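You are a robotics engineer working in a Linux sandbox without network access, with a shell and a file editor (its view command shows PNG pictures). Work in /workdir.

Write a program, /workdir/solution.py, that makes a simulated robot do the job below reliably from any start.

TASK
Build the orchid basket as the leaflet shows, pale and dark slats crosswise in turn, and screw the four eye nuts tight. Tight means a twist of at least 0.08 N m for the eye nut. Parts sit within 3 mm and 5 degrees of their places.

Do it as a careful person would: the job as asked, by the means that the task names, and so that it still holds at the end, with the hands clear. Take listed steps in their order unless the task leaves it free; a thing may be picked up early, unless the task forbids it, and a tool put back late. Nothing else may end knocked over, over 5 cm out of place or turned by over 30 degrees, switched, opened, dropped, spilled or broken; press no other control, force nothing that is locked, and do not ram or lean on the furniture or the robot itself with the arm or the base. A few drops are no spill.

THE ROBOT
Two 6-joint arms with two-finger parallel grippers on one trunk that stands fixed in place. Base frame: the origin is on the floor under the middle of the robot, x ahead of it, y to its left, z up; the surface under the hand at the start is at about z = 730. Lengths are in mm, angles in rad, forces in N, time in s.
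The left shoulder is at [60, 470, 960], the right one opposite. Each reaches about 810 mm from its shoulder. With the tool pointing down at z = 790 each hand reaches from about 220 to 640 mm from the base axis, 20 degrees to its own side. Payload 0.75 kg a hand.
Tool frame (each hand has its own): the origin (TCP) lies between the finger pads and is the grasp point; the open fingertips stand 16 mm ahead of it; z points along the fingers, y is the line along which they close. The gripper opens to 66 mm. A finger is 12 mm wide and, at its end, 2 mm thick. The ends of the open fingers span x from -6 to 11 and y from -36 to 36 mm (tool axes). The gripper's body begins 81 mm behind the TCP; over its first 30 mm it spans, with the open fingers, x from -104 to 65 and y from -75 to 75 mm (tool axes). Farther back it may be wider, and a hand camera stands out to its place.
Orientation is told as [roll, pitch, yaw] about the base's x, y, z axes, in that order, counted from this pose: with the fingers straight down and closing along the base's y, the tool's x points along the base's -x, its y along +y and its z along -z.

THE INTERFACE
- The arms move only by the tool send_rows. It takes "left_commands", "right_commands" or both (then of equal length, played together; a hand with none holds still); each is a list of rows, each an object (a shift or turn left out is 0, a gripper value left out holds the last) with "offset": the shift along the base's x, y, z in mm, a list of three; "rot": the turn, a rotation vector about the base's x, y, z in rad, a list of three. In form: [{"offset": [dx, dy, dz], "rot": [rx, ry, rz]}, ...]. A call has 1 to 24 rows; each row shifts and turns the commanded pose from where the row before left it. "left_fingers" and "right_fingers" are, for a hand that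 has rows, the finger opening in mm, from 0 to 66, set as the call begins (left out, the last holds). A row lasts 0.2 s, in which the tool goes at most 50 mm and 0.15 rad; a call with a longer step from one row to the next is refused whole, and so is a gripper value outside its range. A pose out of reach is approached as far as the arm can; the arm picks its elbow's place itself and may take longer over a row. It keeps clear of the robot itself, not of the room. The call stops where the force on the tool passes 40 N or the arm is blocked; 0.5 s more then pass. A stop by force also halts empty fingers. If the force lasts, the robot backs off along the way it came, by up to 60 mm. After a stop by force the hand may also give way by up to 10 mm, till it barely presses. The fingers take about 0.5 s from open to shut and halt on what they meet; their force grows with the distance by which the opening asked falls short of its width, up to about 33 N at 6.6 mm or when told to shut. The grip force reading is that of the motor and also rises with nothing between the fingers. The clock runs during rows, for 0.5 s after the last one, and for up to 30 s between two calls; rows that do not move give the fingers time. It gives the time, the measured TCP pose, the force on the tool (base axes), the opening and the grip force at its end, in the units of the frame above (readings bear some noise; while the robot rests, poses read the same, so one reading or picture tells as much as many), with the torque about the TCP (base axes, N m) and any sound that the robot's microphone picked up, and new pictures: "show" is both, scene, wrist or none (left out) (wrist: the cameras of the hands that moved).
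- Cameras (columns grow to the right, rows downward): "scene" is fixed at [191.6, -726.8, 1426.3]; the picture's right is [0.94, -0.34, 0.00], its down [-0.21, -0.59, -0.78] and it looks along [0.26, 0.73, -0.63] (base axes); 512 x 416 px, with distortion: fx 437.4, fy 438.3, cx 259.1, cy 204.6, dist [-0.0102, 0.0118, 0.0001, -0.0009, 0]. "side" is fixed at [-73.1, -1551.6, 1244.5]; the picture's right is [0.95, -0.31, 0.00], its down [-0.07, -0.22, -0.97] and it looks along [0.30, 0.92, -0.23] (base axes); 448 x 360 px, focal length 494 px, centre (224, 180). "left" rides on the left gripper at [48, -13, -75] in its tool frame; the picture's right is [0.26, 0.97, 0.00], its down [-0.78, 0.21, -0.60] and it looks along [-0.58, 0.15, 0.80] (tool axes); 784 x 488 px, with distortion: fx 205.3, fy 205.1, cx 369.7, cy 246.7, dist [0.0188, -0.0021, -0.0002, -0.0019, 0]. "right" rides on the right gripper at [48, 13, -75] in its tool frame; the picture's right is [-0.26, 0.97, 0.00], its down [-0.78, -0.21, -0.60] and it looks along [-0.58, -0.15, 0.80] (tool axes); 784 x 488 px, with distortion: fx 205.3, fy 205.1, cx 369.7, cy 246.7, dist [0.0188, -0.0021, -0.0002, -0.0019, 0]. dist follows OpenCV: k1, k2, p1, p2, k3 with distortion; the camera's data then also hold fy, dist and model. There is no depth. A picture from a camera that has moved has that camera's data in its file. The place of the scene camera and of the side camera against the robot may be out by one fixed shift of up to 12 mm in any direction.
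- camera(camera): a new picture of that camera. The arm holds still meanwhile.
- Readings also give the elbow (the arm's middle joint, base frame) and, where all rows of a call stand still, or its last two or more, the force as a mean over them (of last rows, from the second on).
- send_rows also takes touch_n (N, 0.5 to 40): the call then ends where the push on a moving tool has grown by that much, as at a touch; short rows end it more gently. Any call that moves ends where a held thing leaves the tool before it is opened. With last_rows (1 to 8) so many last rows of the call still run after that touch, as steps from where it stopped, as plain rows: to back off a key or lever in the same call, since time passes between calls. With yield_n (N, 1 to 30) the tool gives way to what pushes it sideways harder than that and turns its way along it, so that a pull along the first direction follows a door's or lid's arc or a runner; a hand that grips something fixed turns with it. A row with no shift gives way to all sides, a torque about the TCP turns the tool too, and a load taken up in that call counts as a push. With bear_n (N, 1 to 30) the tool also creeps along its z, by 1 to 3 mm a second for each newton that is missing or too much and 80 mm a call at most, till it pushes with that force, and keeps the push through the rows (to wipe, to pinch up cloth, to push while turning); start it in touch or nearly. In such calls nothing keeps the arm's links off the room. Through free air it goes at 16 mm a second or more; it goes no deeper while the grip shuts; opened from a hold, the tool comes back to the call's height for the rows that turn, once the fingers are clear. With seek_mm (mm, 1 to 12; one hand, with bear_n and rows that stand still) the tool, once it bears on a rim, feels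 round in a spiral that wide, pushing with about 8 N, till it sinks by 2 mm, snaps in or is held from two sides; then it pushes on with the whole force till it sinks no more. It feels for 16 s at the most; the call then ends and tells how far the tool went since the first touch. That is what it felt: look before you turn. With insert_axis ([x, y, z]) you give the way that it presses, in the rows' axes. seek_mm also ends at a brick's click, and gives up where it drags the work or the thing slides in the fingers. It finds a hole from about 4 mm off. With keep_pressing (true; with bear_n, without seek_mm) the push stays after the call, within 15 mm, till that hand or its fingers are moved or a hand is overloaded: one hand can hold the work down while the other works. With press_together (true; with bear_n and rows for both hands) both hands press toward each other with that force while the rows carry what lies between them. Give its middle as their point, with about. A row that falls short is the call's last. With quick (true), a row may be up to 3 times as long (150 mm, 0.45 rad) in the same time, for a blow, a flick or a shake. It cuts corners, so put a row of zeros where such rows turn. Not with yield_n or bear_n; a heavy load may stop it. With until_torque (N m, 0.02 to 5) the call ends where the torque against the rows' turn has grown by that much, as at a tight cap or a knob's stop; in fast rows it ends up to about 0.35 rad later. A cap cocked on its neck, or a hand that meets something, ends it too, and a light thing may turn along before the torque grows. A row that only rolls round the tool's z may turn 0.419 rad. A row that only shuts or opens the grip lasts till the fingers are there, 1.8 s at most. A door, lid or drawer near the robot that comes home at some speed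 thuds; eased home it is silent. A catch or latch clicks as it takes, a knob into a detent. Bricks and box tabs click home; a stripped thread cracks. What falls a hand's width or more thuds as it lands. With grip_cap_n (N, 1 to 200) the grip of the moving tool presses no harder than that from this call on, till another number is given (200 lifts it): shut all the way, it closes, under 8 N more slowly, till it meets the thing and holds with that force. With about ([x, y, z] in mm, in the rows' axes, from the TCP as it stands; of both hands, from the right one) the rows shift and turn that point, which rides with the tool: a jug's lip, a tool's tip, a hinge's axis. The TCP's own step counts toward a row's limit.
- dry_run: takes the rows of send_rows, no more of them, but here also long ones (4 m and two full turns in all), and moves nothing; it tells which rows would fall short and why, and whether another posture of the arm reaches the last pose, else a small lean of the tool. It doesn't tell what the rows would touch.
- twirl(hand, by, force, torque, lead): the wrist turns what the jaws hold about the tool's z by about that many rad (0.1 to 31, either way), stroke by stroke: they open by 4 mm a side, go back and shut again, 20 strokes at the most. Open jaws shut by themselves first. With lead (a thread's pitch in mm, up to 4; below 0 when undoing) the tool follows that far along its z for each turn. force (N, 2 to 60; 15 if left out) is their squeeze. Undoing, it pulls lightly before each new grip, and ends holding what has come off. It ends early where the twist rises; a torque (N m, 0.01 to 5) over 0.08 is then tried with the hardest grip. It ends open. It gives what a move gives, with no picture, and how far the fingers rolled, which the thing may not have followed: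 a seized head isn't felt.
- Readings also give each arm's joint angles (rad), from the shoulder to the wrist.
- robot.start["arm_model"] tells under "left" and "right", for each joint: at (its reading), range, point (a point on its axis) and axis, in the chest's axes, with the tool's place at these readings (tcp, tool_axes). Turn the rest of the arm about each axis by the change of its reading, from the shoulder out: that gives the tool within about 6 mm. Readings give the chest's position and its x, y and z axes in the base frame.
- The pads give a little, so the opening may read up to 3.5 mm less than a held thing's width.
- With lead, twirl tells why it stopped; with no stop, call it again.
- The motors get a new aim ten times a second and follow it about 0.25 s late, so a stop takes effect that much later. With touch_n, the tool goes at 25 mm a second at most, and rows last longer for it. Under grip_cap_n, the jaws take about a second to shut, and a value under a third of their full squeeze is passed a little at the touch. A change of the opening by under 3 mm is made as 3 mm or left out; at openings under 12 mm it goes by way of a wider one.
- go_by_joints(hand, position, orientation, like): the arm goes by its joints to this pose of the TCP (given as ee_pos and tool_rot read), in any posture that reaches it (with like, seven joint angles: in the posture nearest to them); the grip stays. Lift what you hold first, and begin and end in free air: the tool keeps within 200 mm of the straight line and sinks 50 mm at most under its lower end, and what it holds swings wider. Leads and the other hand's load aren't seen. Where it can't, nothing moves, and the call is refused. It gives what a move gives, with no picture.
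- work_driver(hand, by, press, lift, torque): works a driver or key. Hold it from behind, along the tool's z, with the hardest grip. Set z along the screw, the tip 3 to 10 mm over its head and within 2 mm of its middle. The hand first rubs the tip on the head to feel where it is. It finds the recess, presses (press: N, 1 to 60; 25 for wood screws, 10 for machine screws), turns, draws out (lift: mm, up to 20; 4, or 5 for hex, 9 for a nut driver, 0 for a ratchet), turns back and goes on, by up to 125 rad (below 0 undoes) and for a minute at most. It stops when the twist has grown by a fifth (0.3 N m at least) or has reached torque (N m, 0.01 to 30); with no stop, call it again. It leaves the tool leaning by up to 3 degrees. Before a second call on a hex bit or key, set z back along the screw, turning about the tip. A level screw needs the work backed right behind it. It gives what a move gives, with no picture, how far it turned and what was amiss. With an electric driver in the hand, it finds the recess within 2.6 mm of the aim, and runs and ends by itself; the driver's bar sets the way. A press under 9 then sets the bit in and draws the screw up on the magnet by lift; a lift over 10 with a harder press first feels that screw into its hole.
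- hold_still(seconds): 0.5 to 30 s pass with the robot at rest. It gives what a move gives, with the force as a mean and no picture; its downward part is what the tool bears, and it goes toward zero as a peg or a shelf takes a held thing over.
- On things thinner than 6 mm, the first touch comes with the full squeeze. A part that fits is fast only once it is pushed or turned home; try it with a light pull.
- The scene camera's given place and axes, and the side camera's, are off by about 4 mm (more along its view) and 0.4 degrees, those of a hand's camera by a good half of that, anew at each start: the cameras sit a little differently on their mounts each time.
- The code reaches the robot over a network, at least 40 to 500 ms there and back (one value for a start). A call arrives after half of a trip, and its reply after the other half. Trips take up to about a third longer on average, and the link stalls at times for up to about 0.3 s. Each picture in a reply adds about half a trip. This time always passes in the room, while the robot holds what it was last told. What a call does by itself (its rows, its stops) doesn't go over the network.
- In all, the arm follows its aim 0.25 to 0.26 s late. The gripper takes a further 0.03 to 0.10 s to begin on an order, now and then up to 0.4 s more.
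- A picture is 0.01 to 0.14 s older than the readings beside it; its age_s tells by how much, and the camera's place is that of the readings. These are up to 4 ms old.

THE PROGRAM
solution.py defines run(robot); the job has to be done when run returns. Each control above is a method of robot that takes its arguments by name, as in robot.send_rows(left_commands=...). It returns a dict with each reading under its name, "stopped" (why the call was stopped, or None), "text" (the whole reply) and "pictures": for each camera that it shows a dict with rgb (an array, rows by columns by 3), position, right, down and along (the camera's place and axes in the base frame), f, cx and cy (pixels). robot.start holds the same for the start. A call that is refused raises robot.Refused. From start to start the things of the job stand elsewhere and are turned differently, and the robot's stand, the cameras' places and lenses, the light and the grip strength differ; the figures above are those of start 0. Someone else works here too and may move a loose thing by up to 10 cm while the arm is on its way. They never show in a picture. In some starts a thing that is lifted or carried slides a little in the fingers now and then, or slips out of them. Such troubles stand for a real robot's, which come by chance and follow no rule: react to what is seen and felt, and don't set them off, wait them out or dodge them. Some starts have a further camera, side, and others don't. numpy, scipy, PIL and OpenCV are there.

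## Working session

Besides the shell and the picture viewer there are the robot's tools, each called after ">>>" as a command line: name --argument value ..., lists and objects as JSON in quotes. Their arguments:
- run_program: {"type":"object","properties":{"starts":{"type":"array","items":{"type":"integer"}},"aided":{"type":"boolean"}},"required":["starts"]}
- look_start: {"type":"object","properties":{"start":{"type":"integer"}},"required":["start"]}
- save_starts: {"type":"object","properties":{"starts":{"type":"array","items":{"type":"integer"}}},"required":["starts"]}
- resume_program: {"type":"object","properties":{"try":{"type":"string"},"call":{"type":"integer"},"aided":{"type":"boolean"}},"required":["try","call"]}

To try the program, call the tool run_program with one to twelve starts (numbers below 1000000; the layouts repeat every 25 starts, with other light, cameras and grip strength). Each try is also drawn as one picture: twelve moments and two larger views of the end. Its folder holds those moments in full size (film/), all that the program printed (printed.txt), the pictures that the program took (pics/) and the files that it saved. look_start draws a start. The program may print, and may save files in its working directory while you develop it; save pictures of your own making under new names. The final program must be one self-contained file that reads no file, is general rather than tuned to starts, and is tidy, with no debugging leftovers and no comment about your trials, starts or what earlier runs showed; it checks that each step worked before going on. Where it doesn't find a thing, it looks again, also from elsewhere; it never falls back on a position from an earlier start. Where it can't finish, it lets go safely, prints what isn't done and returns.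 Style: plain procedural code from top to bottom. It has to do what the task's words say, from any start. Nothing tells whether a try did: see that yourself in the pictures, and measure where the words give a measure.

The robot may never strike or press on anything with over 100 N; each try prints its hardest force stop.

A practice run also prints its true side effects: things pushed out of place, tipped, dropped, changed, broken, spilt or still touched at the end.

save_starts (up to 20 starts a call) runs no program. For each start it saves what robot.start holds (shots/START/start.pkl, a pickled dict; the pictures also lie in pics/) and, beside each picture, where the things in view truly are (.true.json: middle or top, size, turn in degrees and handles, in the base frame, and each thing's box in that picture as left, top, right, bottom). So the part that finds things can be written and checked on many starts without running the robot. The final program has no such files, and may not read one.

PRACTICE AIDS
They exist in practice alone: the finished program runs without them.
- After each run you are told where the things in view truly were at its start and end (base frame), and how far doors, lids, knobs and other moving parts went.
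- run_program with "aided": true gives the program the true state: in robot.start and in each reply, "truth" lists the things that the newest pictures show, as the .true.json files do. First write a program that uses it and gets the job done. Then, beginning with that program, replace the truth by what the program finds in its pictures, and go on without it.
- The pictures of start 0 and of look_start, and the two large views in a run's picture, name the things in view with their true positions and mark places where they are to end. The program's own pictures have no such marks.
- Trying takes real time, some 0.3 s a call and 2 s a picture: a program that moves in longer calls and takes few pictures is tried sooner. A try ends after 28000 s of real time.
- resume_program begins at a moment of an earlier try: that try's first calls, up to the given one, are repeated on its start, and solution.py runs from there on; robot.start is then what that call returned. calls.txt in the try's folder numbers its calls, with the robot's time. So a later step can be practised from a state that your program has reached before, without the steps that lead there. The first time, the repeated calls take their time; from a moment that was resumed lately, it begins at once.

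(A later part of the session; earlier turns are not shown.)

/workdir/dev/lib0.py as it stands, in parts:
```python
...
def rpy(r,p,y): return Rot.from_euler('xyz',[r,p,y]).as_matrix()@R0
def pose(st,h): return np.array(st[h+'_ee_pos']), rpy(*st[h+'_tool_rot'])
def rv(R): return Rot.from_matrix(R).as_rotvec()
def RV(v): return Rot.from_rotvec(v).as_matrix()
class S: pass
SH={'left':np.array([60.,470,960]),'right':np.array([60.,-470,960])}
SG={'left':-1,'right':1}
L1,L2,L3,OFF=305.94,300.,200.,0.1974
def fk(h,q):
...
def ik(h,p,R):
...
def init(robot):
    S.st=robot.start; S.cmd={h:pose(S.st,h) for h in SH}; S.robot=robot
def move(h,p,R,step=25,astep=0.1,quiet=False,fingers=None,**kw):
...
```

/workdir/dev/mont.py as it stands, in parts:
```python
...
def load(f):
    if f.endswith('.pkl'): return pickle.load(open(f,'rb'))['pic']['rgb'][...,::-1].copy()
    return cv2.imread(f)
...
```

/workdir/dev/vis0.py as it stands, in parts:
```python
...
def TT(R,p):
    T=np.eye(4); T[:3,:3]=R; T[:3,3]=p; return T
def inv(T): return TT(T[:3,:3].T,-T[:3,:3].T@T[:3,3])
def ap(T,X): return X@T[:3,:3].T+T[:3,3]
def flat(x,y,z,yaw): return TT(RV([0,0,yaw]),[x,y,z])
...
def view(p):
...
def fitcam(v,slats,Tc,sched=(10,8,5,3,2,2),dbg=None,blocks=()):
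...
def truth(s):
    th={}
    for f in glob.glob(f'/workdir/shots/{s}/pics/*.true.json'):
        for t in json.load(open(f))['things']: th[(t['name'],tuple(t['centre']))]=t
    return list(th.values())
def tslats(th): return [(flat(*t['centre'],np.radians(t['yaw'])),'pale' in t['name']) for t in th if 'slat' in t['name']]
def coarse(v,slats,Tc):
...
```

```bash
cd /workdir; cat > dev/calfit.py <<'E'
exec(open('/workdir/dev/vis0.py').read())
import warnings; warnings.simplefilter('ignore')
import sys
sl=[s for s in tslats(truth(2))]+[(flat(520,-335,746,0),True)]
run=sys.argv[1]
if '27' in run: sl=[s for s in sl if abs(s[0][1,3]+247)>1]
out={}
for h in SH:
    prev=[]
    for i in list(range(26))+list(range(4)):
        d=pickle.load(open(f'{run}/{h}{i:02d}.pkl','rb')); v=view(d['pic']); best=None
        inits=[coarse(v,sl,v['T'])] if len(prev)<5 else []
        if prev:
            x=np.median(prev,0); inits.append(TT(RV(x[3:])@v['T'][:3,:3],v['T'][:3,3]+x[:3]))
            inits.append(coarse(v,sl,inits[-1]))
        for T in inits:
            dbg={}; T=fitcam(v,sl,T,sched=(10,10,8,6,5,4,3,2,2),dbg=dbg); sc=(np.abs(dbg['res'])<0.6).sum()
            if best is None or sc>best[0]: best=(sc,T,np.median(np.abs(dbg['res'])))
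        sc,T,mad=best; x=np.r_[T[:3,3]-v['T'][:3,3],rv(T[:3,:3]@v['T'][:3,:3].T)]; prev.append(x)
        out[h,i]=dict(T=T,Tr=v['T'],st=d['st'],cmd=d['cmd'][h],sc=sc,mad=mad)
pickle.dump(out,open(run+'/cams.pkl','wb'))
E
(python3 dev/calfit.py runs/005_start2 & python3 dev/calfit.py runs/005_start27; wait); cat > /tmp/t.py <<'E'
exec(open('/workdir/dev/vis0.py').read())
for run in ('005_start2','005_start27'):
    o=pickle.load(open(f'runs/{run}/cams.pkl','rb'))
    for (h,i),d in o.items():
        if i>7: continue
        T,Tr=d['T'],d['Tr']
        print(h,i,T[:3,3]-Tr[:3,3],np.degrees(rv(T[:3,:3]@Tr[:3,:3].T)),d['sc'],d['mad'].round(2),np.array(d['st'][h+'_joint angles']), ap(inv(TT(pose(d['st'],h)[1],pose(d['st'],h)[0])),Tr[:3,3]))
E
python3 /tmp/t.py
```

```text
left 0 [ 1.49 -2.26 -1.01] [0.4  1.92 0.94] 405 0.13 [ 0.07  0.44  0.    1.79  0.17  1.05 -0.28] [ 47.89 -12.88 -75.1 ]
left 1 [ 2.51 -0.06 -2.55] [0.93 1.13 1.28] 567 0.1 [ 0.47  0.59  0.    1.29 -0.02  1.28  0.6 ] [ 48.07 -12.67 -75.4 ]
left 2 [ 1.91 -0.37 -2.32] [0.71 1.4  1.27] 403 0.09 [ 0.33  0.26  0.    1.96 -0.08  0.91  0.04] [ 48.   -12.77 -75.38]
left 3 [ 3.69  1.71 -4.82] [1.01 1.1  1.08] 487 0.11 [0.64 0.25 0.   1.74 0.09 1.04 2.23] [ 47.83 -12.43 -75.44]
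left 4 [ 4.16  1.08 -4.53] [0.97 1.43 0.95] 621 0.08 [0.6  0.47 0.   1.43 0.2  1.12 1.95] [ 48.22 -12.62 -75.31]
left 5 [ 4.03  1.5  -3.55] [0.96 1.25 1.18] 311 0.17 [0.55 0.18 0.   1.99 0.   0.98 1.74] [ 47.91 -12.52 -75.26]
left 6 [ 4.11  0.94 -3.38] [1.02 1.12 1.28] 613 0.07 [0.58 0.49 0.   1.32 0.   1.32 1.44] [ 48.06 -12.45 -75.28]
left 7 [ 3.47  0.9  -3.61] [0.87 1.15 1.36] 313 0.12 [ 0.36  0.1   0.    2.02 -0.13  1.07  1.45] [ 47.95 -12.6  -75.52]
right 0 [ 2.15 -0.29  3.43] [ 3.09 -0.48 -4.61] 372 0.16 [0.35 0.46 0.   1.47 0.06 1.38 1.93] [ 47.74  13.11 -74.72]
right 1 [-4.75  1.62  1.67] [ 4.28  0.59 -4.47] 537 0.09 [ 0.69  0.4   0.    1.56 -0.09  1.03  0.52] [ 46.97  12.41 -74.97]
right 2 [-4.39  0.49  0.99] [ 2.96 -0.53 -5.07] 606 0.13 [ 0.31  0.41  0.    1.58  0.23  1.39 -0.07] [ 47.24  12.55 -74.79]
right 3 [-5.01  1.75 -0.34] [ 3.28 -0.69 -5.07] 431 0.11 [ 0.47  0.45  0.    1.7  -0.06  1.24  0.34] [ 47.11  12.63 -74.95]
right 4 [-5.43 -0.28 -0.  ] [ 4.15 -0.   -4.4 ] 726 0.12 [ 0.52  0.53  0.    1.36 -0.01  1.2  -0.08] [ 47.17  12.29 -74.71]
right 5 [-0.54 -0.5   5.25] [ 3.94  0.77 -3.34] 591 0.15 [ 0.73  0.73  0.    0.83 -0.    1.62  1.94] [ 47.71  13.26 -74.59]
right 6 [-5.09 -0.04  1.03] [ 3.79  0.31 -4.19] 772 0.12 [ 0.57  0.53  0.    1.24  0.06  1.45 -0.02] [ 47.12  12.31 -74.66]
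right 7 [-4.96 -0.59  0.8 ] [ 4.18  0.85 -4.43] 659 0.11 [ 0.65  0.53  0.    1.34  0.08  1.11 -0.2 ] [ 47.08  12.09 -74.87]
left 0 [ 2.13 -0.64  0.74] [0.59 1.75 1.09] 393 0.11 [ 0.07  0.44  0.    1.8   0.16  1.04 -0.27] [ 47.8  -12.97 -75.67]
left 1 [ 2.3   1.34 -0.38] [1.09 1.07 1.47] 551 0.1 [ 0.47  0.59  0.    1.3  -0.03  1.27  0.61] [ 47.7  -13.26 -75.55]
left 2 [2.37 0.96 0.29] [0.82 1.27 1.42] 400 0.09 [ 0.32  0.26  0.    1.97 -0.07  0.91  0.03] [ 47.74 -13.32 -75.15]
left 3 [ 2.38  2.16 -2.83] [1.04 1.24 1.22] 473 0.1 [0.64 0.25 0.   1.75 0.09 1.04 2.24] [ 48.17 -12.28 -75.57]
left 4 [ 2.74  1.74 -2.4 ] [1.03 1.54 1.09] 634 0.08 [0.61 0.47 0.   1.42 0.2  1.12 1.95] [ 48.33 -12.61 -75.32]
left 5 [ 2.87  2.22 -1.56] [1.05 1.31 1.32] 299 0.15 [0.55 0.19 0.   1.98 0.01 0.99 1.75] [ 48.17 -12.56 -75.89]
left 6 [ 3.02  2.18 -1.28] [1.17 1.17 1.46] 599 0.07 [ 0.59  0.48  0.    1.33 -0.    1.32  1.46] [ 47.79 -12.74 -75.49]
left 7 [ 2.39  1.96 -1.4 ] [0.94 1.22 1.49] 313 0.11 [ 0.36  0.09  0.    2.02 -0.13  1.07  1.45] [ 47.85 -12.74 -75.74]
right 0 [ 1.68 -5.02  3.86] [ 3.03 -0.49 -4.58] 285 0.11 [0.35 0.45 0.   1.48 0.07 1.37 1.92] [ 48.32  13.38 -74.65]
right 1 [-1.04  1.83  2.96] [ 4.17  0.4  -4.43] 438 0.14 [ 0.69  0.4   0.    1.57 -0.09  1.03  0.52] [ 47.11  12.91 -74.55]
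right 2 [-0.61  1.28  0.57] [ 2.92 -0.69 -4.96] 511 0.13 [ 0.31  0.41  0.    1.59  0.23  1.39 -0.08] [ 47.12  12.67 -74.75]
right 3 [-1.35  1.78 -0.79] [ 3.14 -0.87 -4.99] 335 0.11 [ 0.47  0.45  0.    1.7  -0.05  1.24  0.34] [ 46.82  13.12 -74.81]
right 4 [-2.01  1.49  1.02] [ 4.06 -0.18 -4.37] 606 0.13 [ 0.51  0.52  0.    1.38 -0.01  1.19 -0.08] [ 47.11  12.62 -74.5 ]
right 5 [ 0.9  -4.5   5.51] [ 3.81  0.77 -3.34] 494 0.13 [0.73 0.73 0.   0.84 0.   1.61 1.94] [ 48.2   13.19 -74.59]
right 6 [-1.78  1.89  1.04] [ 3.68  0.14 -4.13] 711 0.13 [ 0.57  0.52  0.    1.26  0.06  1.45 -0.02] [ 46.85  12.82 -75.24]
right 7 [-2.14  1.65  2.26] [ 4.15  0.65 -4.41] 553 0.11 [ 0.64  0.52  0.    1.35  0.09  1.11 -0.21] [ 46.99  12.32 -74.61]
```

```bash
cd /workdir; cat > /tmp/t.py <<'E'
exec(open('/workdir/dev/vis0.py').read())
def chain(h,q):
    q1,q2,_,q4,q5,q6,q7=q; s=SG[h]
    A=RV([0,0,s*q1]); el=SH[h]+A@np.array([np.sin(q2+OFF),0,np.cos(q2+OFF)])*L1
    B=A@RV([0,q2+q4,0]); w=el+B[:,2]*L2; B5=B@RV([0,0,s*q5]); C=B5@RV([0,q6,0])@RV([0,0,s*q7])
    return [(SH[h],np.array([0,0,s])),(SH[h],A[:,1]),(el,A[:,1]),(w,s*B[:,2]),(w,B5[:,1]),(w,s*C[:,2])],el,w,C
for run in ('005_start2','005_start27'):
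  o=pickle.load(open(f'runs/{run}/cams.pkl','rb'))
  for h in SH:
    D=[d for (hh,i),d in o.items() if hh==h and d['sc']>150]
    Ms=[inv(TT(pose(d['st'],h)[1],pose(d['st'],h)[0]))@d['Tr'] for d in D]
    M=TT(Rot.from_matrix([m[:3,:3] for m in Ms]).mean().as_matrix(),np.mean([m[:3,3] for m in Ms],0))
    print(run,h,len(D),'mount',M[:3,3],np.std([m[:3,3] for m in Ms],0),'rot sd',np.degrees(np.std([rv(m[:3,:3]@M[:3,:3].T) for m in Ms],0)))
    for src in('cam','tcp'):
      for variant in ('off','off+grav','off+grav+lag','off+grav+sign','off+grav+base','off+grav+shift'):
        A=[];y=[]
        for d in D:
            Tt=d['Tr']@inv(M) if src=='cam' else TT(pose(d['st'],h)[1],pose(d['st'],h)[0]); Tr=Tt@M
            q=ik(h,Tt[:3,3],Tt[:3,:3]); J,el,w,C=chain(h,q); c=Tr[:3,3]
            cols=[np.r_[np.cross(a,c-p),a*200] for p,a in J]; Jc=list(cols)
            cols+=[np.r_[C[:,k],0,0,0] for k in range(3)]+[np.r_[0,0,0,C[:,k]*200] for k in range(2)]
            cols+=[np.eye(6)[k] for k in range(3)]
            if 'grav' in variant:
                g=np.array([0,0,-1.]); tip=w+C[:,2]*100
                for k,pts in((1,[el,w,tip]),(2,[w,tip]),(3,[tip]),(4,[tip])):
                    p,a=J[k]
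                    tq=sum(np.cross(x-p,g)@a for x in pts)/300; cols.append(Jc[k]*tq)
            lag=np.delete(ik(h,*d['cmd'])-q,2)
            if 'lag' in variant: cols+=[Jc[k]*lag[k] for k in range(6)]
            if 'sign' in variant:
                for k in (3,4):
                    p,a=J[k]; tq=np.cross(w+C[:,2]*100-p,g)@a; cols.append(Jc[k]*np.tanh(tq/5))
            if 'base' in variant: cols+=[np.r_[np.cross(a,c-SH[h]),a*200] for a in np.eye(3)[:2]]
            if 'shift' in variant: cols+=[np.r_[J[k][1]*0+x,0,0,0] for k,x in((1,(el-SH[h])/L1),(2,(w-el)/L2))]
            A.append(np.array(cols).T); y.append(np.r_[d['T'][:3,3]-c,rv(d['T'][:3,:3]@Tr[:3,:3].T)*200])
        A=np.concatenate(A); y=np.concatenate(y); x=np.linalg.lstsq(A,y,rcond=1e-6)[0]; r=(y-A@x).reshape(-1,6)
        print('  ',src,variant.ljust(15),r[:,:3].std(0),np.degrees(r[:,3:].std(0)/200),'|',np.degrees(x[:6]),x[6:9],np.degrees(x[9:11]),x[11:14],np.degrees(x[14:18]),x[18:])
E
python3 /tmp/t.py | cut -c1-230
```

```text
005_start2 left 26 mount [ 47.87 -12.76 -75.29] [0.23 0.22 0.13] rot sd [0.04 0.04 0.03]
   cam off             [0.24 0.19 0.19] [0.04 0.07 0.02] | [ 0.11 -0.09  0.2  -0.34  1.49  1.49] [ 0.01 -0.42  2.77] [0.11 0.07] [ 6.04 -0.19 -0.13] [] []
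   cam off+grav        [0.24 0.2  0.2 ] [0.04 0.07 0.02] | [ 0.12  0.    0.18 -0.34  1.46  1.48] [ 0.01 -0.42  2.64] [0.11 0.07] [ 5.96 -0.13 -0.02] [-0.02  0.   -0.15 -0.51] []
   cam off+grav+lag    [0.23 0.2  0.18] [0.04 0.07 0.02] | [ 0.13 -0.04  0.23 -0.34  1.44  1.49] [ 0.07 -0.43  2.57] [0.07 0.11] [ 5.98  0.01 -0.33] [-0.01 -0.04 -0.36 -0.66] [-0.03 -0.02 -0.02 -0.05 -0.07 -0.03]
   cam off+grav+sign   [0.23 0.2  0.2 ] [0.04 0.07 0.02] | [ 0.12 -0.    0.18 -0.34  1.47  1.48] [ 0.01 -0.42  2.63] [0.11 0.07] [ 5.95 -0.15 -0.07] [-0.02  0.   -0.24  0.42] [ 0. -0.]
   cam off+grav+base   [0.23 0.19 0.2 ] [0.04 0.07 0.02] | [ 0.12  0.05  0.05 -0.41  1.41  1.51] [ 0.01 -0.41  2.57] [0.11 0.07] [ 5.88 -0.22  0.2 ] [-0.03  0.08 -0.25 -0.57] [-0.  0.]
   cam off+grav+shift  [0.24 0.16 0.2 ] [0.04 0.06 0.02] | [ 0.11  0.19  0.26 -0.34  1.49  1.48] [ 0.03 -0.4   2.3 ] [0.11 0.07] [ 6.4  -0.4  -0.78] [-0.04 -0.12 -0.14 -0.31] [ 0.05 -1.14]
   tcp off             [0.31 0.22 0.19] [0.06 0.09 0.04] | [ 0.1  -0.09  0.15 -0.34  1.5   1.48] [-0.19 -0.29  3.19] [0.1  0.09] [ 5.6  -0.38  0.11] [] []
   tcp off+grav        [0.3  0.24 0.2 ] [0.06 0.08 0.04] | [ 0.11 -0.02  0.18 -0.35  1.49  1.48] [-0.19 -0.3   3.01] [0.1  0.09] [ 5.51 -0.31  0.08] [-0.01 -0.03 -0.42 -0.29] []
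   tcp off+grav+lag    [0.3  0.25 0.18] [0.06 0.08 0.04] | [ 0.11 -0.04  0.24 -0.34  1.51  1.49] [-0.21 -0.35  2.99] [0.1  0.08] [ 5.52 -0.22 -0.08] [-0.01 -0.07 -0.4  -0.26] [-0.01 -0.02 -0.01  0.01 -0.02  0.  ]
   tcp off+grav+sign   [0.31 0.24 0.19] [0.06 0.08 0.04] | [ 0.11 -0.02  0.18 -0.35  1.49  1.48] [-0.19 -0.3   3.01] [0.1  0.09] [ 5.48 -0.3   0.05] [-0.01 -0.03 -1.39  0.89] [ 0. -0.]
   tcp off+grav+base   [0.29 0.23 0.17] [0.06 0.08 0.04] | [ 0.12  0.08 -0.04 -0.46  1.41  1.53] [-0.19 -0.29  2.89] [0.09 0.08] [ 5.37 -0.45  0.49] [-0.03  0.11 -0.58 -0.39] [-0.  0.]
   tcp off+grav+shift  [0.27 0.16 0.18] [0.06 0.07 0.04] | [ 0.11  0.2   0.34 -0.35  1.51  1.48] [-0.15 -0.28  2.41] [0.09 0.09] [ 6.28 -0.71 -0.55] [-0.03 -0.21 -0.47  0.06] [-0.37 -1.44]
005_start2 right 26 mount [ 47.33  12.62 -74.86] [0.32 0.41 0.17] rot sd [0.04 0.04 0.04]
   cam off             [0.28 0.28 0.45] [0.07 0.07 0.05] | [-1.03 -0.23 -0.03  3.6  -1.65  2.25] [ 2.35 -0.23  0.17] [-0.08 -0.13] [-6.23 -3.15 -0.93] [] []
   cam off+grav        [0.26 0.27 0.42] [0.08 0.06 0.06] | [-1.03  0.03  0.08  3.6  -1.69  2.26] [ 2.37 -0.2   0.31] [-0.07 -0.13] [-6.44 -3.38 -0.34] [-0.04 -0.1   0.05 -0.18] []
   cam off+grav+lag    [0.26 0.28 0.4 ] [0.08 0.06 0.05] | [-1.03  0.17 -0.    3.59 -1.71  2.26] [ 2.35 -0.17  0.35] [-0.1  -0.14] [-6.49 -3.39  0.1 ] [-0.07 -0.04  0.1  -0.24] [-0.    0.02  0.02  0.    0.04 -0.02]
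   cam off+grav+sign   [0.26 0.28 0.42] [0.08 0.06 0.06] | [-1.02  0.03  0.09  3.6  -1.68  2.26] [ 2.36 -0.2   0.32] [-0.07 -0.14] [-6.43 -3.4  -0.3 ] [-0.04 -0.11 -0.27 -0.71] [0. 0.]
   cam off+grav+base   [0.23 0.29 0.25] [0.07 0.05 0.03] | [-0.97  0.12 -0.14  3.38 -1.76  2.39] [ 2.34 -0.18  0.55] [-0.04 -0.15] [-6.62 -3.54  0.57] [-0.03  0.01 -0.1  -0.08] [0. 0.]
   cam off+grav+shift  [0.23 0.29 0.4 ] [0.07 0.07 0.05] | [-1.02 -0.29  0.08  3.59 -1.72  2.27] [ 2.38 -0.15  0.22] [-0.09 -0.13] [-6.3  -3.4   1.08] [ 0.03 -0.04  0.13 -0.31] [-1.38  1.2 ]
   tcp off             [0.31 0.3  0.46] [0.08 0.07 0.06] | [-1.03 -0.21 -0.03  3.57 -1.68  2.27] [ 2.71 -0.19  0.51] [-0.09 -0.12] [-5.67 -3.22 -0.45] [] []
   tcp off+grav        [0.29 0.29 0.43] [0.08 0.07 0.06] | [-1.02  0.05  0.08  3.57 -1.7   2.27] [ 2.72 -0.16  0.74] [-0.08 -0.13] [-5.86 -3.46  0.24] [-0.04 -0.1   0.27 -0.07] []
   tcp off+grav+lag    [0.3  0.29 0.4 ] [0.08 0.07 0.05] | [-1.02  0.22  0.    3.56 -1.7   2.28] [ 2.63 -0.02  0.77] [-0.14 -0.14] [-6.04 -3.5   0.75] [-0.07 -0.06  0.4  -0.09] [-0.02  0.02  0.03  0.02  0.07 -0.02]
   tcp off+grav+sign   [0.29 0.3  0.43] [0.08 0.07 0.06] | [-1.02  0.05  0.1   3.58 -1.7   2.27] [ 2.71 -0.16  0.75] [-0.08 -0.14] [-5.86 -3.47  0.28] [-0.04 -0.11  0.24 -0.73] [0. 0.]
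   tcp off+grav+base   [0.26 0.31 0.22] [0.07 0.07 0.05] | [-0.97  0.15 -0.13  3.36 -1.78  2.4 ] [ 2.7  -0.14  0.99] [-0.05 -0.15] [-6.04 -3.62  1.16] [-0.03  0.01  0.15  0.04] [0. 0.]
   tcp off+grav+shift  [0.26 0.31 0.41] [0.08 0.07 0.06] | [-1.01 -0.31  0.07  3.57 -1.75  2.29] [ 2.73 -0.12  0.71] [-0.1  -0.13] [-5.78 -3.53  1.65] [ 0.03 -0.02  0.33 -0.2 ] [-1.31  1.38]
005_start27 left 26 mount [ 47.82 -12.89 -75.47] [0.25 0.28 0.19] rot sd [0.04 0.04 0.04]
   cam off             [0.25 0.2  0.16] [0.05 0.07 0.02] | [ 0.12 -0.12  0.16 -0.36  1.49  1.65] [-0.08  1.03  1.01] [-0.07  0.02] [ 5.86  0.02 -0.08] [] []
   cam off+grav        [0.24 0.21 0.17] [0.05 0.06 0.02] | [ 0.12  0.05  0.1  -0.37  1.43  1.65] [-0.09  1.03  0.91] [-0.07  0.02] [5.71 0.07 0.27] [-0.03  0.03 -0.2  -0.44] []
   cam off+grav+lag    [0.23 0.21 0.16] [0.04 0.06 0.02] | [ 0.13  0.02  0.12 -0.37  1.41  1.65] [0.02 1.06 0.82] [-0.11  0.08] [ 5.76  0.15 -0.04] [-0.03  0.01 -0.53 -0.6 ] [-0.02 -0.02 -0.02 -0.07 -0.05 -0.02]
   cam off+grav+sign   [0.24 0.21 0.17] [0.04 0.06 0.02] | [ 0.12  0.06  0.1  -0.37  1.43  1.65] [-0.09  1.03  0.93] [-0.07  0.02] [5.68 0.09 0.28] [-0.03  0.03 -1.5   0.19] [ 0. -0.]
   cam off+grav+base   [0.23 0.21 0.15] [0.04 0.06 0.03] | [ 0.13  0.25 -0.08 -0.46  1.33  1.69] [-0.1   1.04  0.89] [-0.08  0.02] [ 5.62 -0.01  0.78] [-0.05  0.15 -0.16 -0.46] [-0. -0.]
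   cam off+grav+shift  [0.22 0.16 0.16] [0.05 0.05 0.02] | [ 0.12  0.24  0.21 -0.37  1.45  1.65] [-0.06  1.05  0.46] [-0.07  0.02] [ 6.3  -0.25 -0.31] [-0.05 -0.11 -0.22 -0.17] [-0.22 -1.19]
   tcp off             [0.23 0.24 0.2 ] [0.06 0.07 0.04] | [ 0.14 -0.09  0.15 -0.35  1.49  1.67] [-0.21  1.29  1.37] [-0.06 -0.  ] [ 5.79 -0.18  0.48] [] []
   tcp off+grav        [0.23 0.25 0.21] [0.06 0.07 0.04] | [ 0.15 -0.07  0.18 -0.35  1.5   1.67] [-0.21  1.29  1.08] [-0.07 -0.01] [ 5.79 -0.13  0.18] [-0.   -0.02 -0.23 -0.87] []
   tcp off+grav+lag    [0.23 0.24 0.2 ] [0.06 0.06 0.04] | [ 0.15 -0.1   0.19 -0.35  1.48  1.67] [-0.08  1.37  1.06] [-0.1   0.04] [ 5.83 -0.13 -0.03] [-0.   -0.04 -0.51 -1.02] [ 0.01 -0.01 -0.02 -0.05 -0.05 -0.01]
   tcp off+grav+sign   [0.23 0.25 0.21] [0.06 0.07 0.04] | [ 0.15 -0.07  0.18 -0.35  1.5   1.67] [-0.21  1.29  1.08] [-0.07 -0.  ] [ 5.77 -0.13  0.16] [-0.   -0.02 -0.84 -0.22] [ 0. -0.]
   tcp off+grav+base   [0.22 0.24 0.21] [0.06 0.06 0.04] | [ 0.15  0.04  0.03 -0.42  1.43  1.7 ] [-0.21  1.3   1.03] [-0.08 -0.01] [ 5.7  -0.22  0.52] [-0.02  0.08 -0.28 -0.91] [-0.  0.]
   tcp off+grav+shift  [0.24 0.22 0.2 ] [0.06 0.06 0.04] | [ 0.14  0.09  0.24 -0.35  1.53  1.67] [-0.19  1.3   0.83] [-0.07 -0.  ] [ 6.12 -0.35 -0.54] [-0.03 -0.12 -0.22 -0.71] [ 0.13 -0.97]
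005_start27 right 25 mount [ 47.29  12.86 -74.74] [0.4  0.49 0.18] rot sd [0.05 0.04 0.03]
   cam off             [0.24 0.28 0.37] [0.07 0.06 0.05] | [-1.01 -0.19  0.02  3.54 -1.78  2.23] [-1.62 -0.18 -0.05] [ 0.01 -0.2 ] [-6.28 -3.78  0.  ] [] []
   cam off+grav        [0.25 0.26 0.3 ] [0.07 0.05 0.05] | [-0.98 -0.29  0.46  3.54 -1.71  2.26] [-1.62 -0.17 -0.16] [ 0.02 -0.2 ] [-6.27 -4.02 -0.47] [ 0.03 -0.28 -0.11 -0.33] []
   cam off+grav+lag    [0.25 0.26 0.27] [0.08 0.05 0.04] | [-0.98 -0.18  0.39  3.54 -1.74  2.27] [-1.65 -0.16 -0.1 ] [-0.01 -0.21] [-6.29 -4.05 -0.06] [ 0.   -0.23 -0.14 -0.35] [ 0.    0.02  0.02  0.02  0.02 -0.02]
   cam off+grav+sign   [0.25 0.26 0.29] [0.07 0.06 0.05] | [-0.98 -0.29  0.49  3.54 -1.71  2.27] [-1.63 -0.17 -0.11] [ 0.02 -0.2 ] [-6.24 -4.09 -0.38] [ 0.03 -0.3  -1.22 -0.92] [0. 0.]
   cam off+grav+base   [0.22 0.29 0.19] [0.06 0.05 0.04] | [-0.95 -0.11  0.21  3.38 -1.82  2.35] [-1.65 -0.17  0.01] [ 0.04 -0.21] [-6.41 -4.09  0.44] [ 0.02 -0.14 -0.06 -0.22] [0. 0.]
   cam off+grav+shift  [0.23 0.25 0.28] [0.07 0.06 0.05] | [-0.97 -0.51  0.5   3.54 -1.75  2.27] [-1.61 -0.11 -0.26] [ 0.01 -0.19] [-6.02 -4.    0.97] [ 0.08 -0.28 -0.   -0.43] [-1.39  0.82]
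   tcp off             [0.26 0.29 0.37] [0.07 0.07 0.06] | [-1.01 -0.16 -0.04  3.56 -1.71  2.22] [-1.21 -0.35 -0.26] [ 0.01 -0.23] [-5.73 -3.44 -0.26] [] []
   tcp off+grav        [0.26 0.26 0.29] [0.07 0.06 0.06] | [-0.99 -0.17  0.43  3.56 -1.64  2.24] [-1.21 -0.33 -0.18] [ 0.02 -0.23] [-5.82 -3.77 -0.37] [ 0.02 -0.32 -0.26 -0.06] []
   tcp off+grav+lag    [0.26 0.27 0.25] [0.07 0.06 0.05] | [-0.98 -0.02  0.32  3.56 -1.7   2.26] [-1.23 -0.35 -0.12] [ 0.01 -0.22] [-5.82 -3.8   0.09] [-0.02 -0.24 -0.33 -0.12] [-0.01  0.02  0.02 -0.    0.01 -0.03]
   tcp off+grav+sign   [0.26 0.27 0.3 ] [0.07 0.06 0.06] | [-0.99 -0.17  0.45  3.56 -1.64  2.24] [-1.21 -0.33 -0.16] [ 0.02 -0.23] [-5.81 -3.79 -0.34] [ 0.02 -0.33 -0.16 -0.5 ] [-0.  0.]
   tcp off+grav+base   [0.24 0.3  0.21] [0.06 0.05 0.04] | [-0.95  0.02  0.22  3.42 -1.74  2.33] [-1.23 -0.33  0.  ] [ 0.04 -0.23] [-5.92 -3.84  0.48] [ 0.01 -0.19 -0.1   0.05] [ 0. -0.]
   tcp off+grav+shift  [0.24 0.26 0.29] [0.07 0.06 0.06] | [-0.98 -0.3   0.47  3.56 -1.67  2.25] [-1.19 -0.28 -0.3 ] [ 0.01 -0.23] [-5.57 -3.7   0.76] [ 0.05 -0.34 -0.15 -0.13] [-1.14  0.49]
```

```bash
cd /workdir; cat dev/lib0.py > solution.py; cat >> solution.py <<'E'
def ik6(h,p,R): return np.delete(ik(h,p,R),2)
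def fk6(h,q): return fk(h,np.insert(q,2,0))
def qnow(h): return ik6(h,*pose(S.st,h))
def sendq(h,qs,**kw):
    rows=[]; p0,R0_=S.cmd[h]
    for q in qs:
        p,R=fk6(h,q); rows.append({'offset':list(p-p0),'rot':list(rv(R@R0_.T))}); p0,R0_=p,R
    S.st=S.robot.send_rows(**{h+'_commands':rows},**kw); S.cmd[h]=(p0,R0_)
    if S.st['stopped']: print(S.st['stopped']); S.cmd[h]=pose(S.st,h)
def run(robot):
    np.set_printoptions(precision=1,suppress=True,linewidth=200,floatmode='fixed')
    init(robot)
    rng=np.random.default_rng(1)
    move('right',[300,-330,980],rpy(0,0,0))
    h='left'
    move(h,[420,230,920],rpy(0,0,0))
    q0=ik6(h,*S.cmd[h]); qc=q0.copy()
    st=np.array([1.5,5,5,4,4,3])/1000
    for sg,n in((1,10),(-1,20),(1,16)):
        for i in range(n):
            qc=qc+sg*st; sendq(h,[qc]); q=qnow(h); print('st',(qc-q0)*1000,(q-q0)*1000,(qc-q)*1000,S.st[h+'_force'])
    hi=np.array([4,15,10,8,8,8])/1000; lo=-np.array([4,22,18,8,8,8])/1000
    tol=np.array([.4,.5,.6,1.2,1.2,2])/1000
    for t in range(8):
        p=np.array([rng.uniform(380,480),rng.uniform(180,330),rng.uniform(890,920)]); R=rpy(0,0,rng.uniform(-1.5,1.5))
        move(h,p+[0,0,15],R,quiet=True); g=ik6(h,p,R)
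        for it in range(8):
            q=qnow(h); e=g-q; act=np.abs(e)>tol
            qc=g+np.where(act,np.where(e>0,hi,lo),(hi+lo)/2)
            sendq(h,[qc]); q1=qnow(h); mv=(q1-q)*np.sign(e)>tol*0.8
            edge=np.where(mv,qc-q1,qc-q+np.sign(e)*0.001)
            hi=np.where(act&(e>0),edge,hi); lo=np.where(act&(e<0),edge,lo)
            pp,RR=pose(S.st,h)
            print(t,it,'e',(g-q1)*1000,'dp',pp-p,'hi',hi*1000,'lo',lo*1000)
E
```

```text
(no output)
```

>>> run_program --starts '[4]'

```text
start 4: the program ran to its end; ended at 132 s after 120 calls; force stops 0; side effects: none; picture: runs/006_start4/film.png
truly, at the start (base frame, mm): basket base middle [390.0, 30.0, 798.0], turned -90.0 degrees; pale slat middle [247.0, 182.0, 746.0], turned 6.0 degrees; pale slat middle [383.0, -196.0, 746.0], turned 2.0 degrees; pale slat middle [420.0, 351.0, 746.0], turned 0.0 degrees; pale slat middle [257.0, 30.0, 746.0], turned -90.0 degrees; dark slat middle [420.0, -115.0, 746.0], turned 0.0 degrees; dark slat middle [478.0, 310.0, 746.0], turned -173.0 degrees; pale slat middle [420.0, -159.0, 746.0], turned 0.0 degrees; pale slat middle [420.0, 395.0, 746.0], turned 0.0 degrees; dark slat middle [220.0, -90.0, 746.0], turned 91.0 degrees; dark slat middle [420.0, 263.0, 746.0], turned 0.0 degrees; pale slat middle [420.0, -291.0, 746.0], turned 0.0 degrees; pale slat middle [420.0, 439.0, 746.0], turned 0.0 degrees; dark slat middle [420.0, 219.0, 746.0], turned 0.0 degrees; dark slat middle [420.0, -379.0, 746.0], turned 0.0 degrees; pale slat middle [420.0, -247.0, 746.0], turned 0.0 degrees
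truly, at the end (base frame, mm): basket base middle [390.0, 30.0, 798.0], turned -90.0 degrees; pale slat middle [247.0, 182.0, 746.0], turned 6.0 degrees; pale slat middle [383.0, -196.0, 746.0], turned 2.0 degrees; pale slat middle [420.0, 351.0, 746.0], turned 0.0 degrees; pale slat middle [257.0, 30.0, 746.0], turned -90.0 degrees; dark slat middle [420.0, -115.0, 746.0], turned 0.0 degrees; dark slat middle [478.0, 310.0, 746.0], turned -173.0 degrees; pale slat middle [420.0, -159.0, 746.0], turned 0.0 degrees; pale slat middle [420.0, 395.0, 746.0], turned 0.0 degrees; dark slat middle [220.0, -90.0, 746.0], turned 91.0 degrees; dark slat middle [420.0, 263.0, 746.0], turned 0.0 degrees; pale slat middle [420.0, -291.0, 746.0], turned 0.0 degrees; pale slat middle [420.0, 439.0, 746.0], turned 0.0 degrees; dark slat middle [420.0, 219.0, 746.0], turned 0.0 degrees; dark slat middle [420.0, -379.0, 746.0], turned 0.0 degrees; pale slat middle [420.0, -247.0, 746.0], turned 0.0 degrees
.6  8.1] dp [3.7 5.1 0.7] hi [  4.3   3.7  16.8  24.0 -13.7   0.5] lo [ -5.3 -40.0   2.4  15.5 -16.5  -9.0]
5 7 e [ 0.2  0.7  1.8 -1.9 -1.7 -7.0] dp [ 0.1 -0.4  0.8] hi [  4.3   3.7  20.0  22.1 -13.7  -6.4] lo [ -5.1 -40.0   2.4  15.5 -19.1  -9.0]
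6 0 e [  9.5   6.2  -1.9 -28.7  -4.7  23.3] dp [-1.5 -0.5  2.4] hi [ 14.8   3.7  18.1  22.1 -13.7   9.6] lo [ -5.1 -33.7   2.4  -2.0 -23.8  -9.0]
6 1 e [  0.9   1.5  -1.2 -19.1   4.0  19.4] dp [-0.8 -3.1  0.4] hi [ 15.7   5.1  18.1  22.1 -13.7  29.0] lo [ -5.1 -33.7   1.3 -21.1 -19.8  -9.0]
6 2 e [ 1.0  0.7 -1.9 -3.4  5.6  2.9] dp [ 0.4 -0.4 -0.2] hi [17.5  5.8 18.1 22.1 -8.6 31.9] lo [ -5.1 -33.7  -0.9 -24.5 -19.8  -9.0]
6 3 e [ 0.1 -1.4  1.3  1.9 -6.7 -1.9] dp [-0.8  0.8 -0.2] hi [ 17.7   4.4  18.1  22.1 -15.4  30.0] lo [ -5.1 -33.7   0.4 -22.6 -19.8  -9.0]
6 4 e [  2.0   5.1  -9.0 -33.5   5.0   6.8] dp [-3.5 -4.3 -0.1] hi [ 17.7   4.4   9.0 -11.4 -15.4  30.0] lo [ -5.1 -28.6   0.4 -22.6 -14.8  -9.0]
6 5 e [ 2.9  3.4 -8.2 -2.6  6.2 -0.5] dp [-0.7  1.2 -0.7] hi [ 20.7   7.8   9.0 -11.4  -9.4  29.5] lo [ -5.1 -28.6  -7.7 -25.3 -14.8  -9.0]
6 6 e [-0.7 -8.0 12.8  2.6 -6.2 13.1] dp [ 2.1 -0.7 -0.0] hi [ 20.0  -0.2   9.0 -11.4 -15.6  29.5] lo [ -5.1 -28.6   5.1 -22.6 -14.8  -9.0]
6 7 e [15.0 -2.6  2.3 -4.4  0.3 -3.7] dp [ 2.9  5.3 -0.5] hi [ 20.0  -0.2  11.3 -15.9 -15.6  25.8] lo [  9.9 -31.3   5.1 -22.6 -14.6  -9.0]
7 0 e [  1.2   4.4  11.0  -2.6 -20.3   7.0] dp [-0.1  0.0  4.5] hi [ 21.2  -0.2  22.4 -15.9 -15.6  32.7] lo [  9.9 -26.9   5.1 -25.2 -34.8  -9.0]
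7 1 e [ 1.1  5.5 -7.9  0.2  8.1  5.6] dp [-0.6  0.7 -0.1] hi [ 23.4   5.2  14.5 -15.9 -15.6  40.7] lo [  9.9 -26.9   5.1 -25.0 -26.7  -9.0]
7 2 e [ 0.0  2.1 -5.1 -0.3 -4.0 -4.2] dp [-2.3  0.9 -0.6] hi [ 23.4   7.3  14.5 -15.9 -19.7  36.5] lo [  9.9 -26.9   0.0 -25.0 -26.7  -9.0]
7 3 e [ 0.8 -3.1  5.5  0.0 -5.2 40.4] dp [0.7 0.0 0.3] hi [ 23.4   4.2  14.5 -15.9 -19.7  36.5] lo [  9.9 -26.9   5.5 -25.0 -31.8  31.4]
7 4 e [-5.9  2.7  3.5 -2.0  1.7 -3.4] dp [ 0.5 -3.0  1.9] hi [ 17.5   4.2  18.0 -15.9 -19.7  33.1] lo [  9.9 -24.2   5.5 -25.0 -30.1  31.4]
7 5 e [ 3.6  4.4 -0.4 -1.5 -2.6 -1.1] dp [0.0 1.1 1.5] hi [ 17.5   7.8  17.6 -15.9 -22.2  33.1] lo [ 13.5 -24.2   5.5 -28.0 -30.1  30.3]
7 6 e [ 1.8  0.1 -0.4  1.5 -1.1 -1.3] dp [ 0.0  1.0 -0.1] hi [ 19.4   7.9  17.6 -15.9 -22.2  33.1] lo [ 13.5 -24.2   5.5 -26.5 -31.2  30.3]
7 7 e [ 0.0 -0.1 -0.1 -4.9 -1.0 -1.1] dp [-0.6 -0.7 -0.1] hi [ 19.4   7.9  17.6 -20.7 -22.2  33.1] lo [ 13.5 -24.2   5.5 -26.5 -31.2  30.3]
```

```bash
cd /workdir; sed -n 3,48p runs/006_start4/printed.txt | cut -c1-150; sed -n 49,64p runs/006_start4/printed.txt | cut -c1-190
```

```text
st [1.5 5.0 5.0 4.0 4.0 3.0] [ -4.9 -13.9  19.2   4.5  -8.1  -3.5] [  6.4  18.9 -14.2  -0.5  12.1   6.5] [1.1, 0.3, 3.1]
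st [ 3.0 10.0 10.0  8.0  8.0  6.0] [-2.9 -8.1 19.3  6.5 -2.0 -2.3] [ 5.9 18.1 -9.3  1.5 10.0  8.3] [1.6, 0.3, 3.1]
st [ 4.5 15.0 15.0 12.0 12.0  9.0] [-0.8 -4.6 29.5 10.1 -2.2  7.5] [  5.3  19.6 -14.5   1.9  14.2   1.5] [1.1, 0.5, 2.7]
st [ 6.0 20.0 20.0 16.0 16.0 12.0] [-0.0 -1.4 33.8 12.9  2.9  8.1] [  6.0  21.4 -13.8   3.1  13.1   3.9] [1.4, 0.4, 3.1]
st [ 7.5 25.0 25.0 20.0 20.0 15.0] [ 3.5  4.0 37.2 15.6  8.3  9.4] [  4.0  21.0 -12.2   4.4  11.7   5.6] [2.4, -0.5, 2.7]
st [ 9.0 30.0 30.0 24.0 24.0 18.0] [ 3.6  7.3 42.7 19.9 11.5 16.6] [  5.4  22.7 -12.7   4.1  12.5   1.4] [1.7, -0.1, 3.7]
st [10.5 35.0 35.0 28.0 28.0 21.0] [ 3.3 12.3 47.2 28.4 18.5 15.8] [  7.2  22.7 -12.2  -0.4   9.5   5.2] [-0.2, 1.7, 2.3]
st [12.0 40.0 40.0 32.0 32.0 24.0] [ 6.2 17.5 50.1 31.6 23.0 17.1] [  5.8  22.5 -10.1   0.4   9.0   6.9] [2.6, 0.3, 3.6]
st [13.5 45.0 45.0 36.0 36.0 27.0] [ 7.4 21.3 57.1 34.7 24.8 16.6] [  6.1  23.7 -12.1   1.3  11.2  10.4] [1.7, 0.0, 3.8]
st [15.0 50.0 50.0 40.0 40.0 30.0] [ 8.1 27.1 62.9 38.3 28.5 23.1] [  6.9  22.9 -12.9   1.7  11.5   6.9] [1.6, 0.3, 2.1]
st [13.5 45.0 45.0 36.0 36.0 27.0] [ 8.6 29.4 61.1 38.5 27.9 24.6] [  4.9  15.6 -16.1  -2.5   8.1   2.4] [0.4, -0.9, 2.9]
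st [12.0 40.0 40.0 32.0 32.0 24.0] [ 8.1 28.8 62.0 39.5 26.6 18.8] [  3.9  11.2 -22.0  -7.5   5.4   5.2] [-7.5, 5.3, -1.4]
st [10.5 35.0 35.0 28.0 28.0 21.0] [ 8.5 28.8 59.4 34.0 16.9 19.5] [  2.0   6.2 -24.4  -6.0  11.1   1.5] [-1.3, 0.0, 0.3]
st [ 9.0 30.0 30.0 24.0 24.0 18.0] [ 8.8 29.5 55.6 30.9 19.6 19.1] [  0.2   0.5 -25.6  -6.9   4.4  -1.1] [-4.7, 2.9, -3.0]
st [ 7.5 25.0 25.0 20.0 20.0 15.0] [ 8.0 28.3 52.0 25.6 15.3 12.6] [ -0.5  -3.3 -27.0  -5.6   4.7   2.4] [-2.7, 1.9, -2.9]
st [ 6.0 20.0 20.0 16.0 16.0 12.0] [ 5.0 28.6 46.8 24.0 11.3 10.6] [  1.0  -8.6 -26.8  -8.0   4.7   1.4] [-1.4, 0.9, -4.5]
st [ 4.5 15.0 15.0 12.0 12.0  9.0] [ 5.7 28.1 31.6 19.1 10.6  6.7] [ -1.2 -13.1 -16.6  -7.1   1.4   2.3] [-2.5, 1.4, -4.5]
st [ 3.0 10.0 10.0  8.0  8.0  6.0] [ 4.3 27.9 27.8 13.7  5.8  5.4] [ -1.3 -17.9 -17.8  -5.7   2.2   0.6] [3.8, -2.2, -2.5]
st [1.5 5.0 5.0 4.0 4.0 3.0] [ 3.0 22.9 26.2  5.2  4.4  5.4] [ -1.5 -17.9 -21.2  -1.2  -0.4  -2.4] [-0.5, 0.0, -5.1]
st [0.0 0.0 0.0 0.0 0.0 0.0] [-0.1 14.9 23.2  2.8 -5.1 -5.3] [  0.1 -14.9 -23.2  -2.8   5.1   5.3] [1.5, -3.2, -4.8]
st [-1.5 -5.0 -5.0 -4.0 -4.0 -3.0] [-1.1 15.7 10.2 -2.6 -4.0 -7.3] [ -0.4 -20.7 -15.2  -1.4  -0.0   4.3] [-0.1, 0.5, -5.8]
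st [ -3.0 -10.0 -10.0  -8.0  -8.0  -6.0] [ -2.3   7.1   9.8  -3.4  -8.9 -10.1] [ -0.7 -17.1 -19.8  -4.6   0.9   4.1] [0.5, -0.5, -5.0]
st [ -4.5 -15.0 -15.0 -12.0 -12.0  -9.0] [ -2.2   0.8   8.4  -8.2 -17.3  -9.2] [ -2.3 -15.8 -23.4  -3.8   5.3   0.2] [1.5, -2.1, -3.9]
st [ -6.0 -20.0 -20.0 -16.0 -16.0 -12.0] [ -4.5   0.8  -3.6  -8.7 -17.0 -10.4] [ -1.5 -20.8 -16.4  -7.3   1.0  -1.6] [1.8, -1.7, -4.0]
st [ -7.5 -25.0 -25.0 -20.0 -20.0 -15.0] [ -6.6  -3.2  -7.8 -15.4 -19.0 -18.2] [ -0.9 -21.8 -17.2  -4.6  -1.0   3.2] [-0.1, -0.8, -5.3]
st [ -9.0 -30.0 -30.0 -24.0 -24.0 -18.0] [ -9.3  -9.9 -11.6 -19.8 -24.8 -21.5] [  0.3 -20.1 -18.4  -4.2   0.8   3.5] [0.2, -1.0, -4.8]
st [-10.5 -35.0 -35.0 -28.0 -28.0 -21.0] [ -9.7 -13.8 -14.6 -25.1 -31.2 -20.2] [ -0.8 -21.2 -20.4  -2.9   3.2  -0.8] [0.4, -0.4, -4.9]
st [-12.0 -40.0 -40.0 -32.0 -32.0 -24.0] [ -9.8 -22.1 -18.7 -28.7 -35.6 -21.5] [ -2.2 -17.9 -21.3  -3.3   3.6  -2.5] [1.2, -2.0, -4.7]
st [-13.5 -45.0 -45.0 -36.0 -36.0 -27.0] [-14.3 -28.9 -20.4 -30.7 -43.3 -32.7] [  0.8 -16.1 -24.6  -5.3   7.3   5.7] [0.9, -1.4, -3.4]
st [-15.0 -50.0 -50.0 -40.0 -40.0 -30.0] [-14.5 -30.9 -29.4 -37.4 -44.9 -32.9] [ -0.5 -19.1 -20.6  -2.6   4.9   2.9] [-0.9, 0.0, -5.3]
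st [-13.5 -45.0 -45.0 -36.0 -36.0 -27.0] [-14.7 -32.4 -30.7 -31.5 -43.0 -35.5] [  1.2 -12.6 -14.3  -4.5   7.0   8.5] [0.3, -0.7, -4.0]
st [-12.0 -40.0 -40.0 -32.0 -32.0 -24.0] [-14.6 -33.0 -32.0 -30.5 -38.3 -29.8] [ 2.6 -7.0 -8.0 -1.5  6.3  5.8] [6.0, -3.7, 0.2]
st [-10.5 -35.0 -35.0 -28.0 -28.0 -21.0] [-15.3 -32.6 -31.0 -25.8 -35.6 -26.1] [ 4.8 -2.4 -4.0 -2.2  7.6  5.1] [4.7, -2.2, -0.1]
st [ -9.0 -30.0 -30.0 -24.0 -24.0 -18.0] [-14.2 -32.2 -26.7 -23.9 -29.7 -24.3] [ 5.2  2.2 -3.3 -0.1  5.7  6.3] [4.8, -2.5, 2.0]
st [ -7.5 -25.0 -25.0 -20.0 -20.0 -15.0] [-10.0 -33.0 -17.0 -22.8 -28.7 -20.2] [ 2.5  8.0 -8.0  2.8  8.7  5.2] [4.4, -2.3, 1.6]
st [ -6.0 -20.0 -20.0 -16.0 -16.0 -12.0] [ -9.5 -32.3 -18.0 -17.3 -17.7 -15.4] [ 3.5 12.3 -2.0  1.3  1.7  3.4] [2.4, 0.3, 2.4]
st [ -4.5 -15.0 -15.0 -12.0 -12.0  -9.0] [ -9.9 -32.9  -5.0 -10.5 -20.0 -15.9] [  5.4  17.9 -10.0  -1.5   8.0   6.9] [1.8, -1.2, 2.9]
st [ -3.0 -10.0 -10.0  -8.0  -8.0  -6.0] [ -9.2 -32.2   5.6  -5.4 -20.0 -14.7] [  6.2  22.2 -15.6  -2.6  12.0   8.7] [2.4, -1.1, 3.8]
st [-1.5 -5.0 -5.0 -4.0 -4.0 -3.0] [ -7.0 -23.3   4.0  -3.7 -11.8 -12.9] [ 5.5 18.3 -9.0 -0.3  7.8  9.9] [-0.3, 0.9, 2.6]
st [0.0 0.0 0.0 0.0 0.0 0.0] [ -5.2 -18.6   8.1  -0.2  -9.7  -5.2] [ 5.2 18.6 -8.1  0.2  9.7  5.2] [2.3, -0.2, 3.3]
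st [1.5 5.0 5.0 4.0 4.0 3.0] [ -0.5 -15.9  16.9   0.3  -6.0  -0.6] [  2.0  20.9 -11.9   3.7  10.0   3.6] [-0.9, 1.4, 2.1]
st [ 3.0 10.0 10.0  8.0  8.0  6.0] [ 0.4 -9.5 20.7  6.6  1.5  3.1] [  2.6  19.5 -10.7   1.4   6.5   2.9] [-1.5, 2.4, 2.0]
st [ 4.5 15.0 15.0 12.0 12.0  9.0] [ 0.2 -6.8 28.3 12.9  1.8  2.5] [  4.3  21.8 -13.3  -0.9  10.2   6.5] [1.6, 0.0, 3.5]
st [ 6.0 20.0 20.0 16.0 16.0 12.0] [ 0.6  2.7 29.4 15.5  5.3  3.7] [ 5.4 17.3 -9.4  0.5 10.7  8.3] [1.9, 0.6, 3.3]
st [ 7.5 25.0 25.0 20.0 20.0 15.0] [ 4.8  6.9 36.6 17.7  4.7 15.9] [  2.7  18.1 -11.6   2.3  15.3  -0.9] [1.2, -0.5, 3.2]
st [ 9.0 30.0 30.0 24.0 24.0 18.0] [ 5.6 11.8 43.4 23.2  9.0 15.3] [  3.4  18.2 -13.4   0.8  15.0   2.7] [-0.1, 1.0, 1.4]
0 0 e [ -4.0  -3.1   1.1  13.6 -11.1  -9.5] dp [-1.6  1.5 -0.9] hi [ 4.0 11.9 11.1 21.6  8.0  8.0] lo [ -8.0 -22.0 -18.0  -8.0 -19.1  -8.0]
0 1 e [ -1.7   2.6  -8.2  -3.4   6.1 -10.2] dp [-1.8 -0.7 -1.1] hi [ 4.0 11.9  2.9 18.3  8.0  8.0] lo [ -9.7 -19.4 -18.0  -8.0 -13.0 -18.5]
0 2 e [ -1.8   3.1   4.5  23.4 -10.7  -1.6] dp [0.9 3.3 2.5] hi [ 4.0 15.5  2.9 18.3 -2.7  8.0] lo [-12.4 -19.4 -13.5  15.4 -13.0 -20.1]
0 3 e [ 1.6 -3.3  3.4  5.6 -0.9 -7.1] dp [ 1.3  1.2 -0.4] hi [ 4.0 12.2  6.3 23.9 -2.7  8.0] lo [-10.8 -19.4 -13.5  15.4 -13.9 -20.1]
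0 4 e [-5.8 -2.6 -1.4 -3.1 -0.6  0.6] dp [-1.8 -2.4 -1.4] hi [-1.8 12.2  4.9 20.8 -2.7  8.0] lo [-10.8 -22.0 -13.5  15.4 -13.9 -19.5]
0 5 e [ 2.3  1.2  3.7 -2.5  0.5 -2.6] dp [ 1.5 -0.1  1.5] hi [-1.8 12.2  4.9 20.8 -2.7  8.0] lo [ -8.5 -20.8  -9.7  11.3 -13.9 -19.5]
0 6 e [ 1.5  1.3 -0.5  5.6 -1.5  2.9] dp [0.2 1.6 0.4] hi [-0.3 14.4  4.4 20.8 -2.7  8.0] lo [ -8.5 -20.8  -9.7  16.9 -13.9 -16.6]
0 7 e [ -0.2   0.7  -3.0  -4.1   5.0 -15.4] dp [-0.3 -0.8 -0.5] hi [-0.5 15.0  4.4 16.7 -2.7 -7.4] lo [ -8.5 -20.8  -9.7  16.9  -8.9 -16.6]
1 0 e [  6.5   1.2  -3.1 -23.4   3.2  15.2] dp [-1.1 -1.2 -0.3] hi [ 6.0 16.2  1.3 16.7 -2.7  4.6] lo [ -8.5 -20.8  -9.7   6.6  -5.7 -16.6]
1 1 e [  2.7  -6.2  -0.9 -21.6   3.8  10.7] dp [-1.4 -2.5 -2.8] hi [ 8.7 10.0  1.3 16.7  1.4 15.3] lo [ -8.5 -20.8 -10.7 -15.0  -5.7 -16.6]
1 2 e [-2.9 -3.5 -1.0  1.1  1.0 -5.7] dp [-0.8 -0.7 -1.7] hi [ 5.7 10.0  1.3 16.7  2.5  9.6] lo [ -8.5 -24.3 -12.6 -13.9  -5.7 -16.6]
1 3 e [ 7.2  2.2  3.0 -4.3 -1.0 17.4] dp [1.9 1.4 1.8] hi [ 5.7 10.0  1.3 16.7  2.5  9.6] lo [ -1.3 -22.0  -9.6 -13.9  -5.7   0.8]
1 4 e [ 2.8  4.7 -8.2  0.0  3.6  9.4] dp [-0.8  1.9 -0.3] hi [ 8.6 13.2 -7.0 16.7  2.5 19.0] lo [ -1.3 -22.0  -9.6 -13.9  -5.7   0.8]
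1 5 e [-0.1  3.2 -7.1 -8.2  3.2 -0.3] dp [-2.1 -0.5 -0.6] hi [ 8.5 16.4 -7.0 16.7  7.0 18.7] lo [ -1.3 -22.0 -16.8 -13.9  -5.7   0.8]
1 6 e [ 0.6 -1.9 -0.9  1.4  0.3 -0.4] dp [ 0.0  0.6 -1.0] hi [ 8.5 14.5 -7.0 16.7  7.3 18.7] lo [ -1.3 -22.0 -17.6 -12.5  -5.7   0.8]
1 7 e [  0.8   3.4   0.7 -24.5   0.8   4.9] dp [-1.8 -3.8  1.7] hi [10.1 14.5 -7.0 -7.8  7.3 18.7] lo [ -1.3 -18.7 -16.9 -12.5  -5.7   0.8]
```

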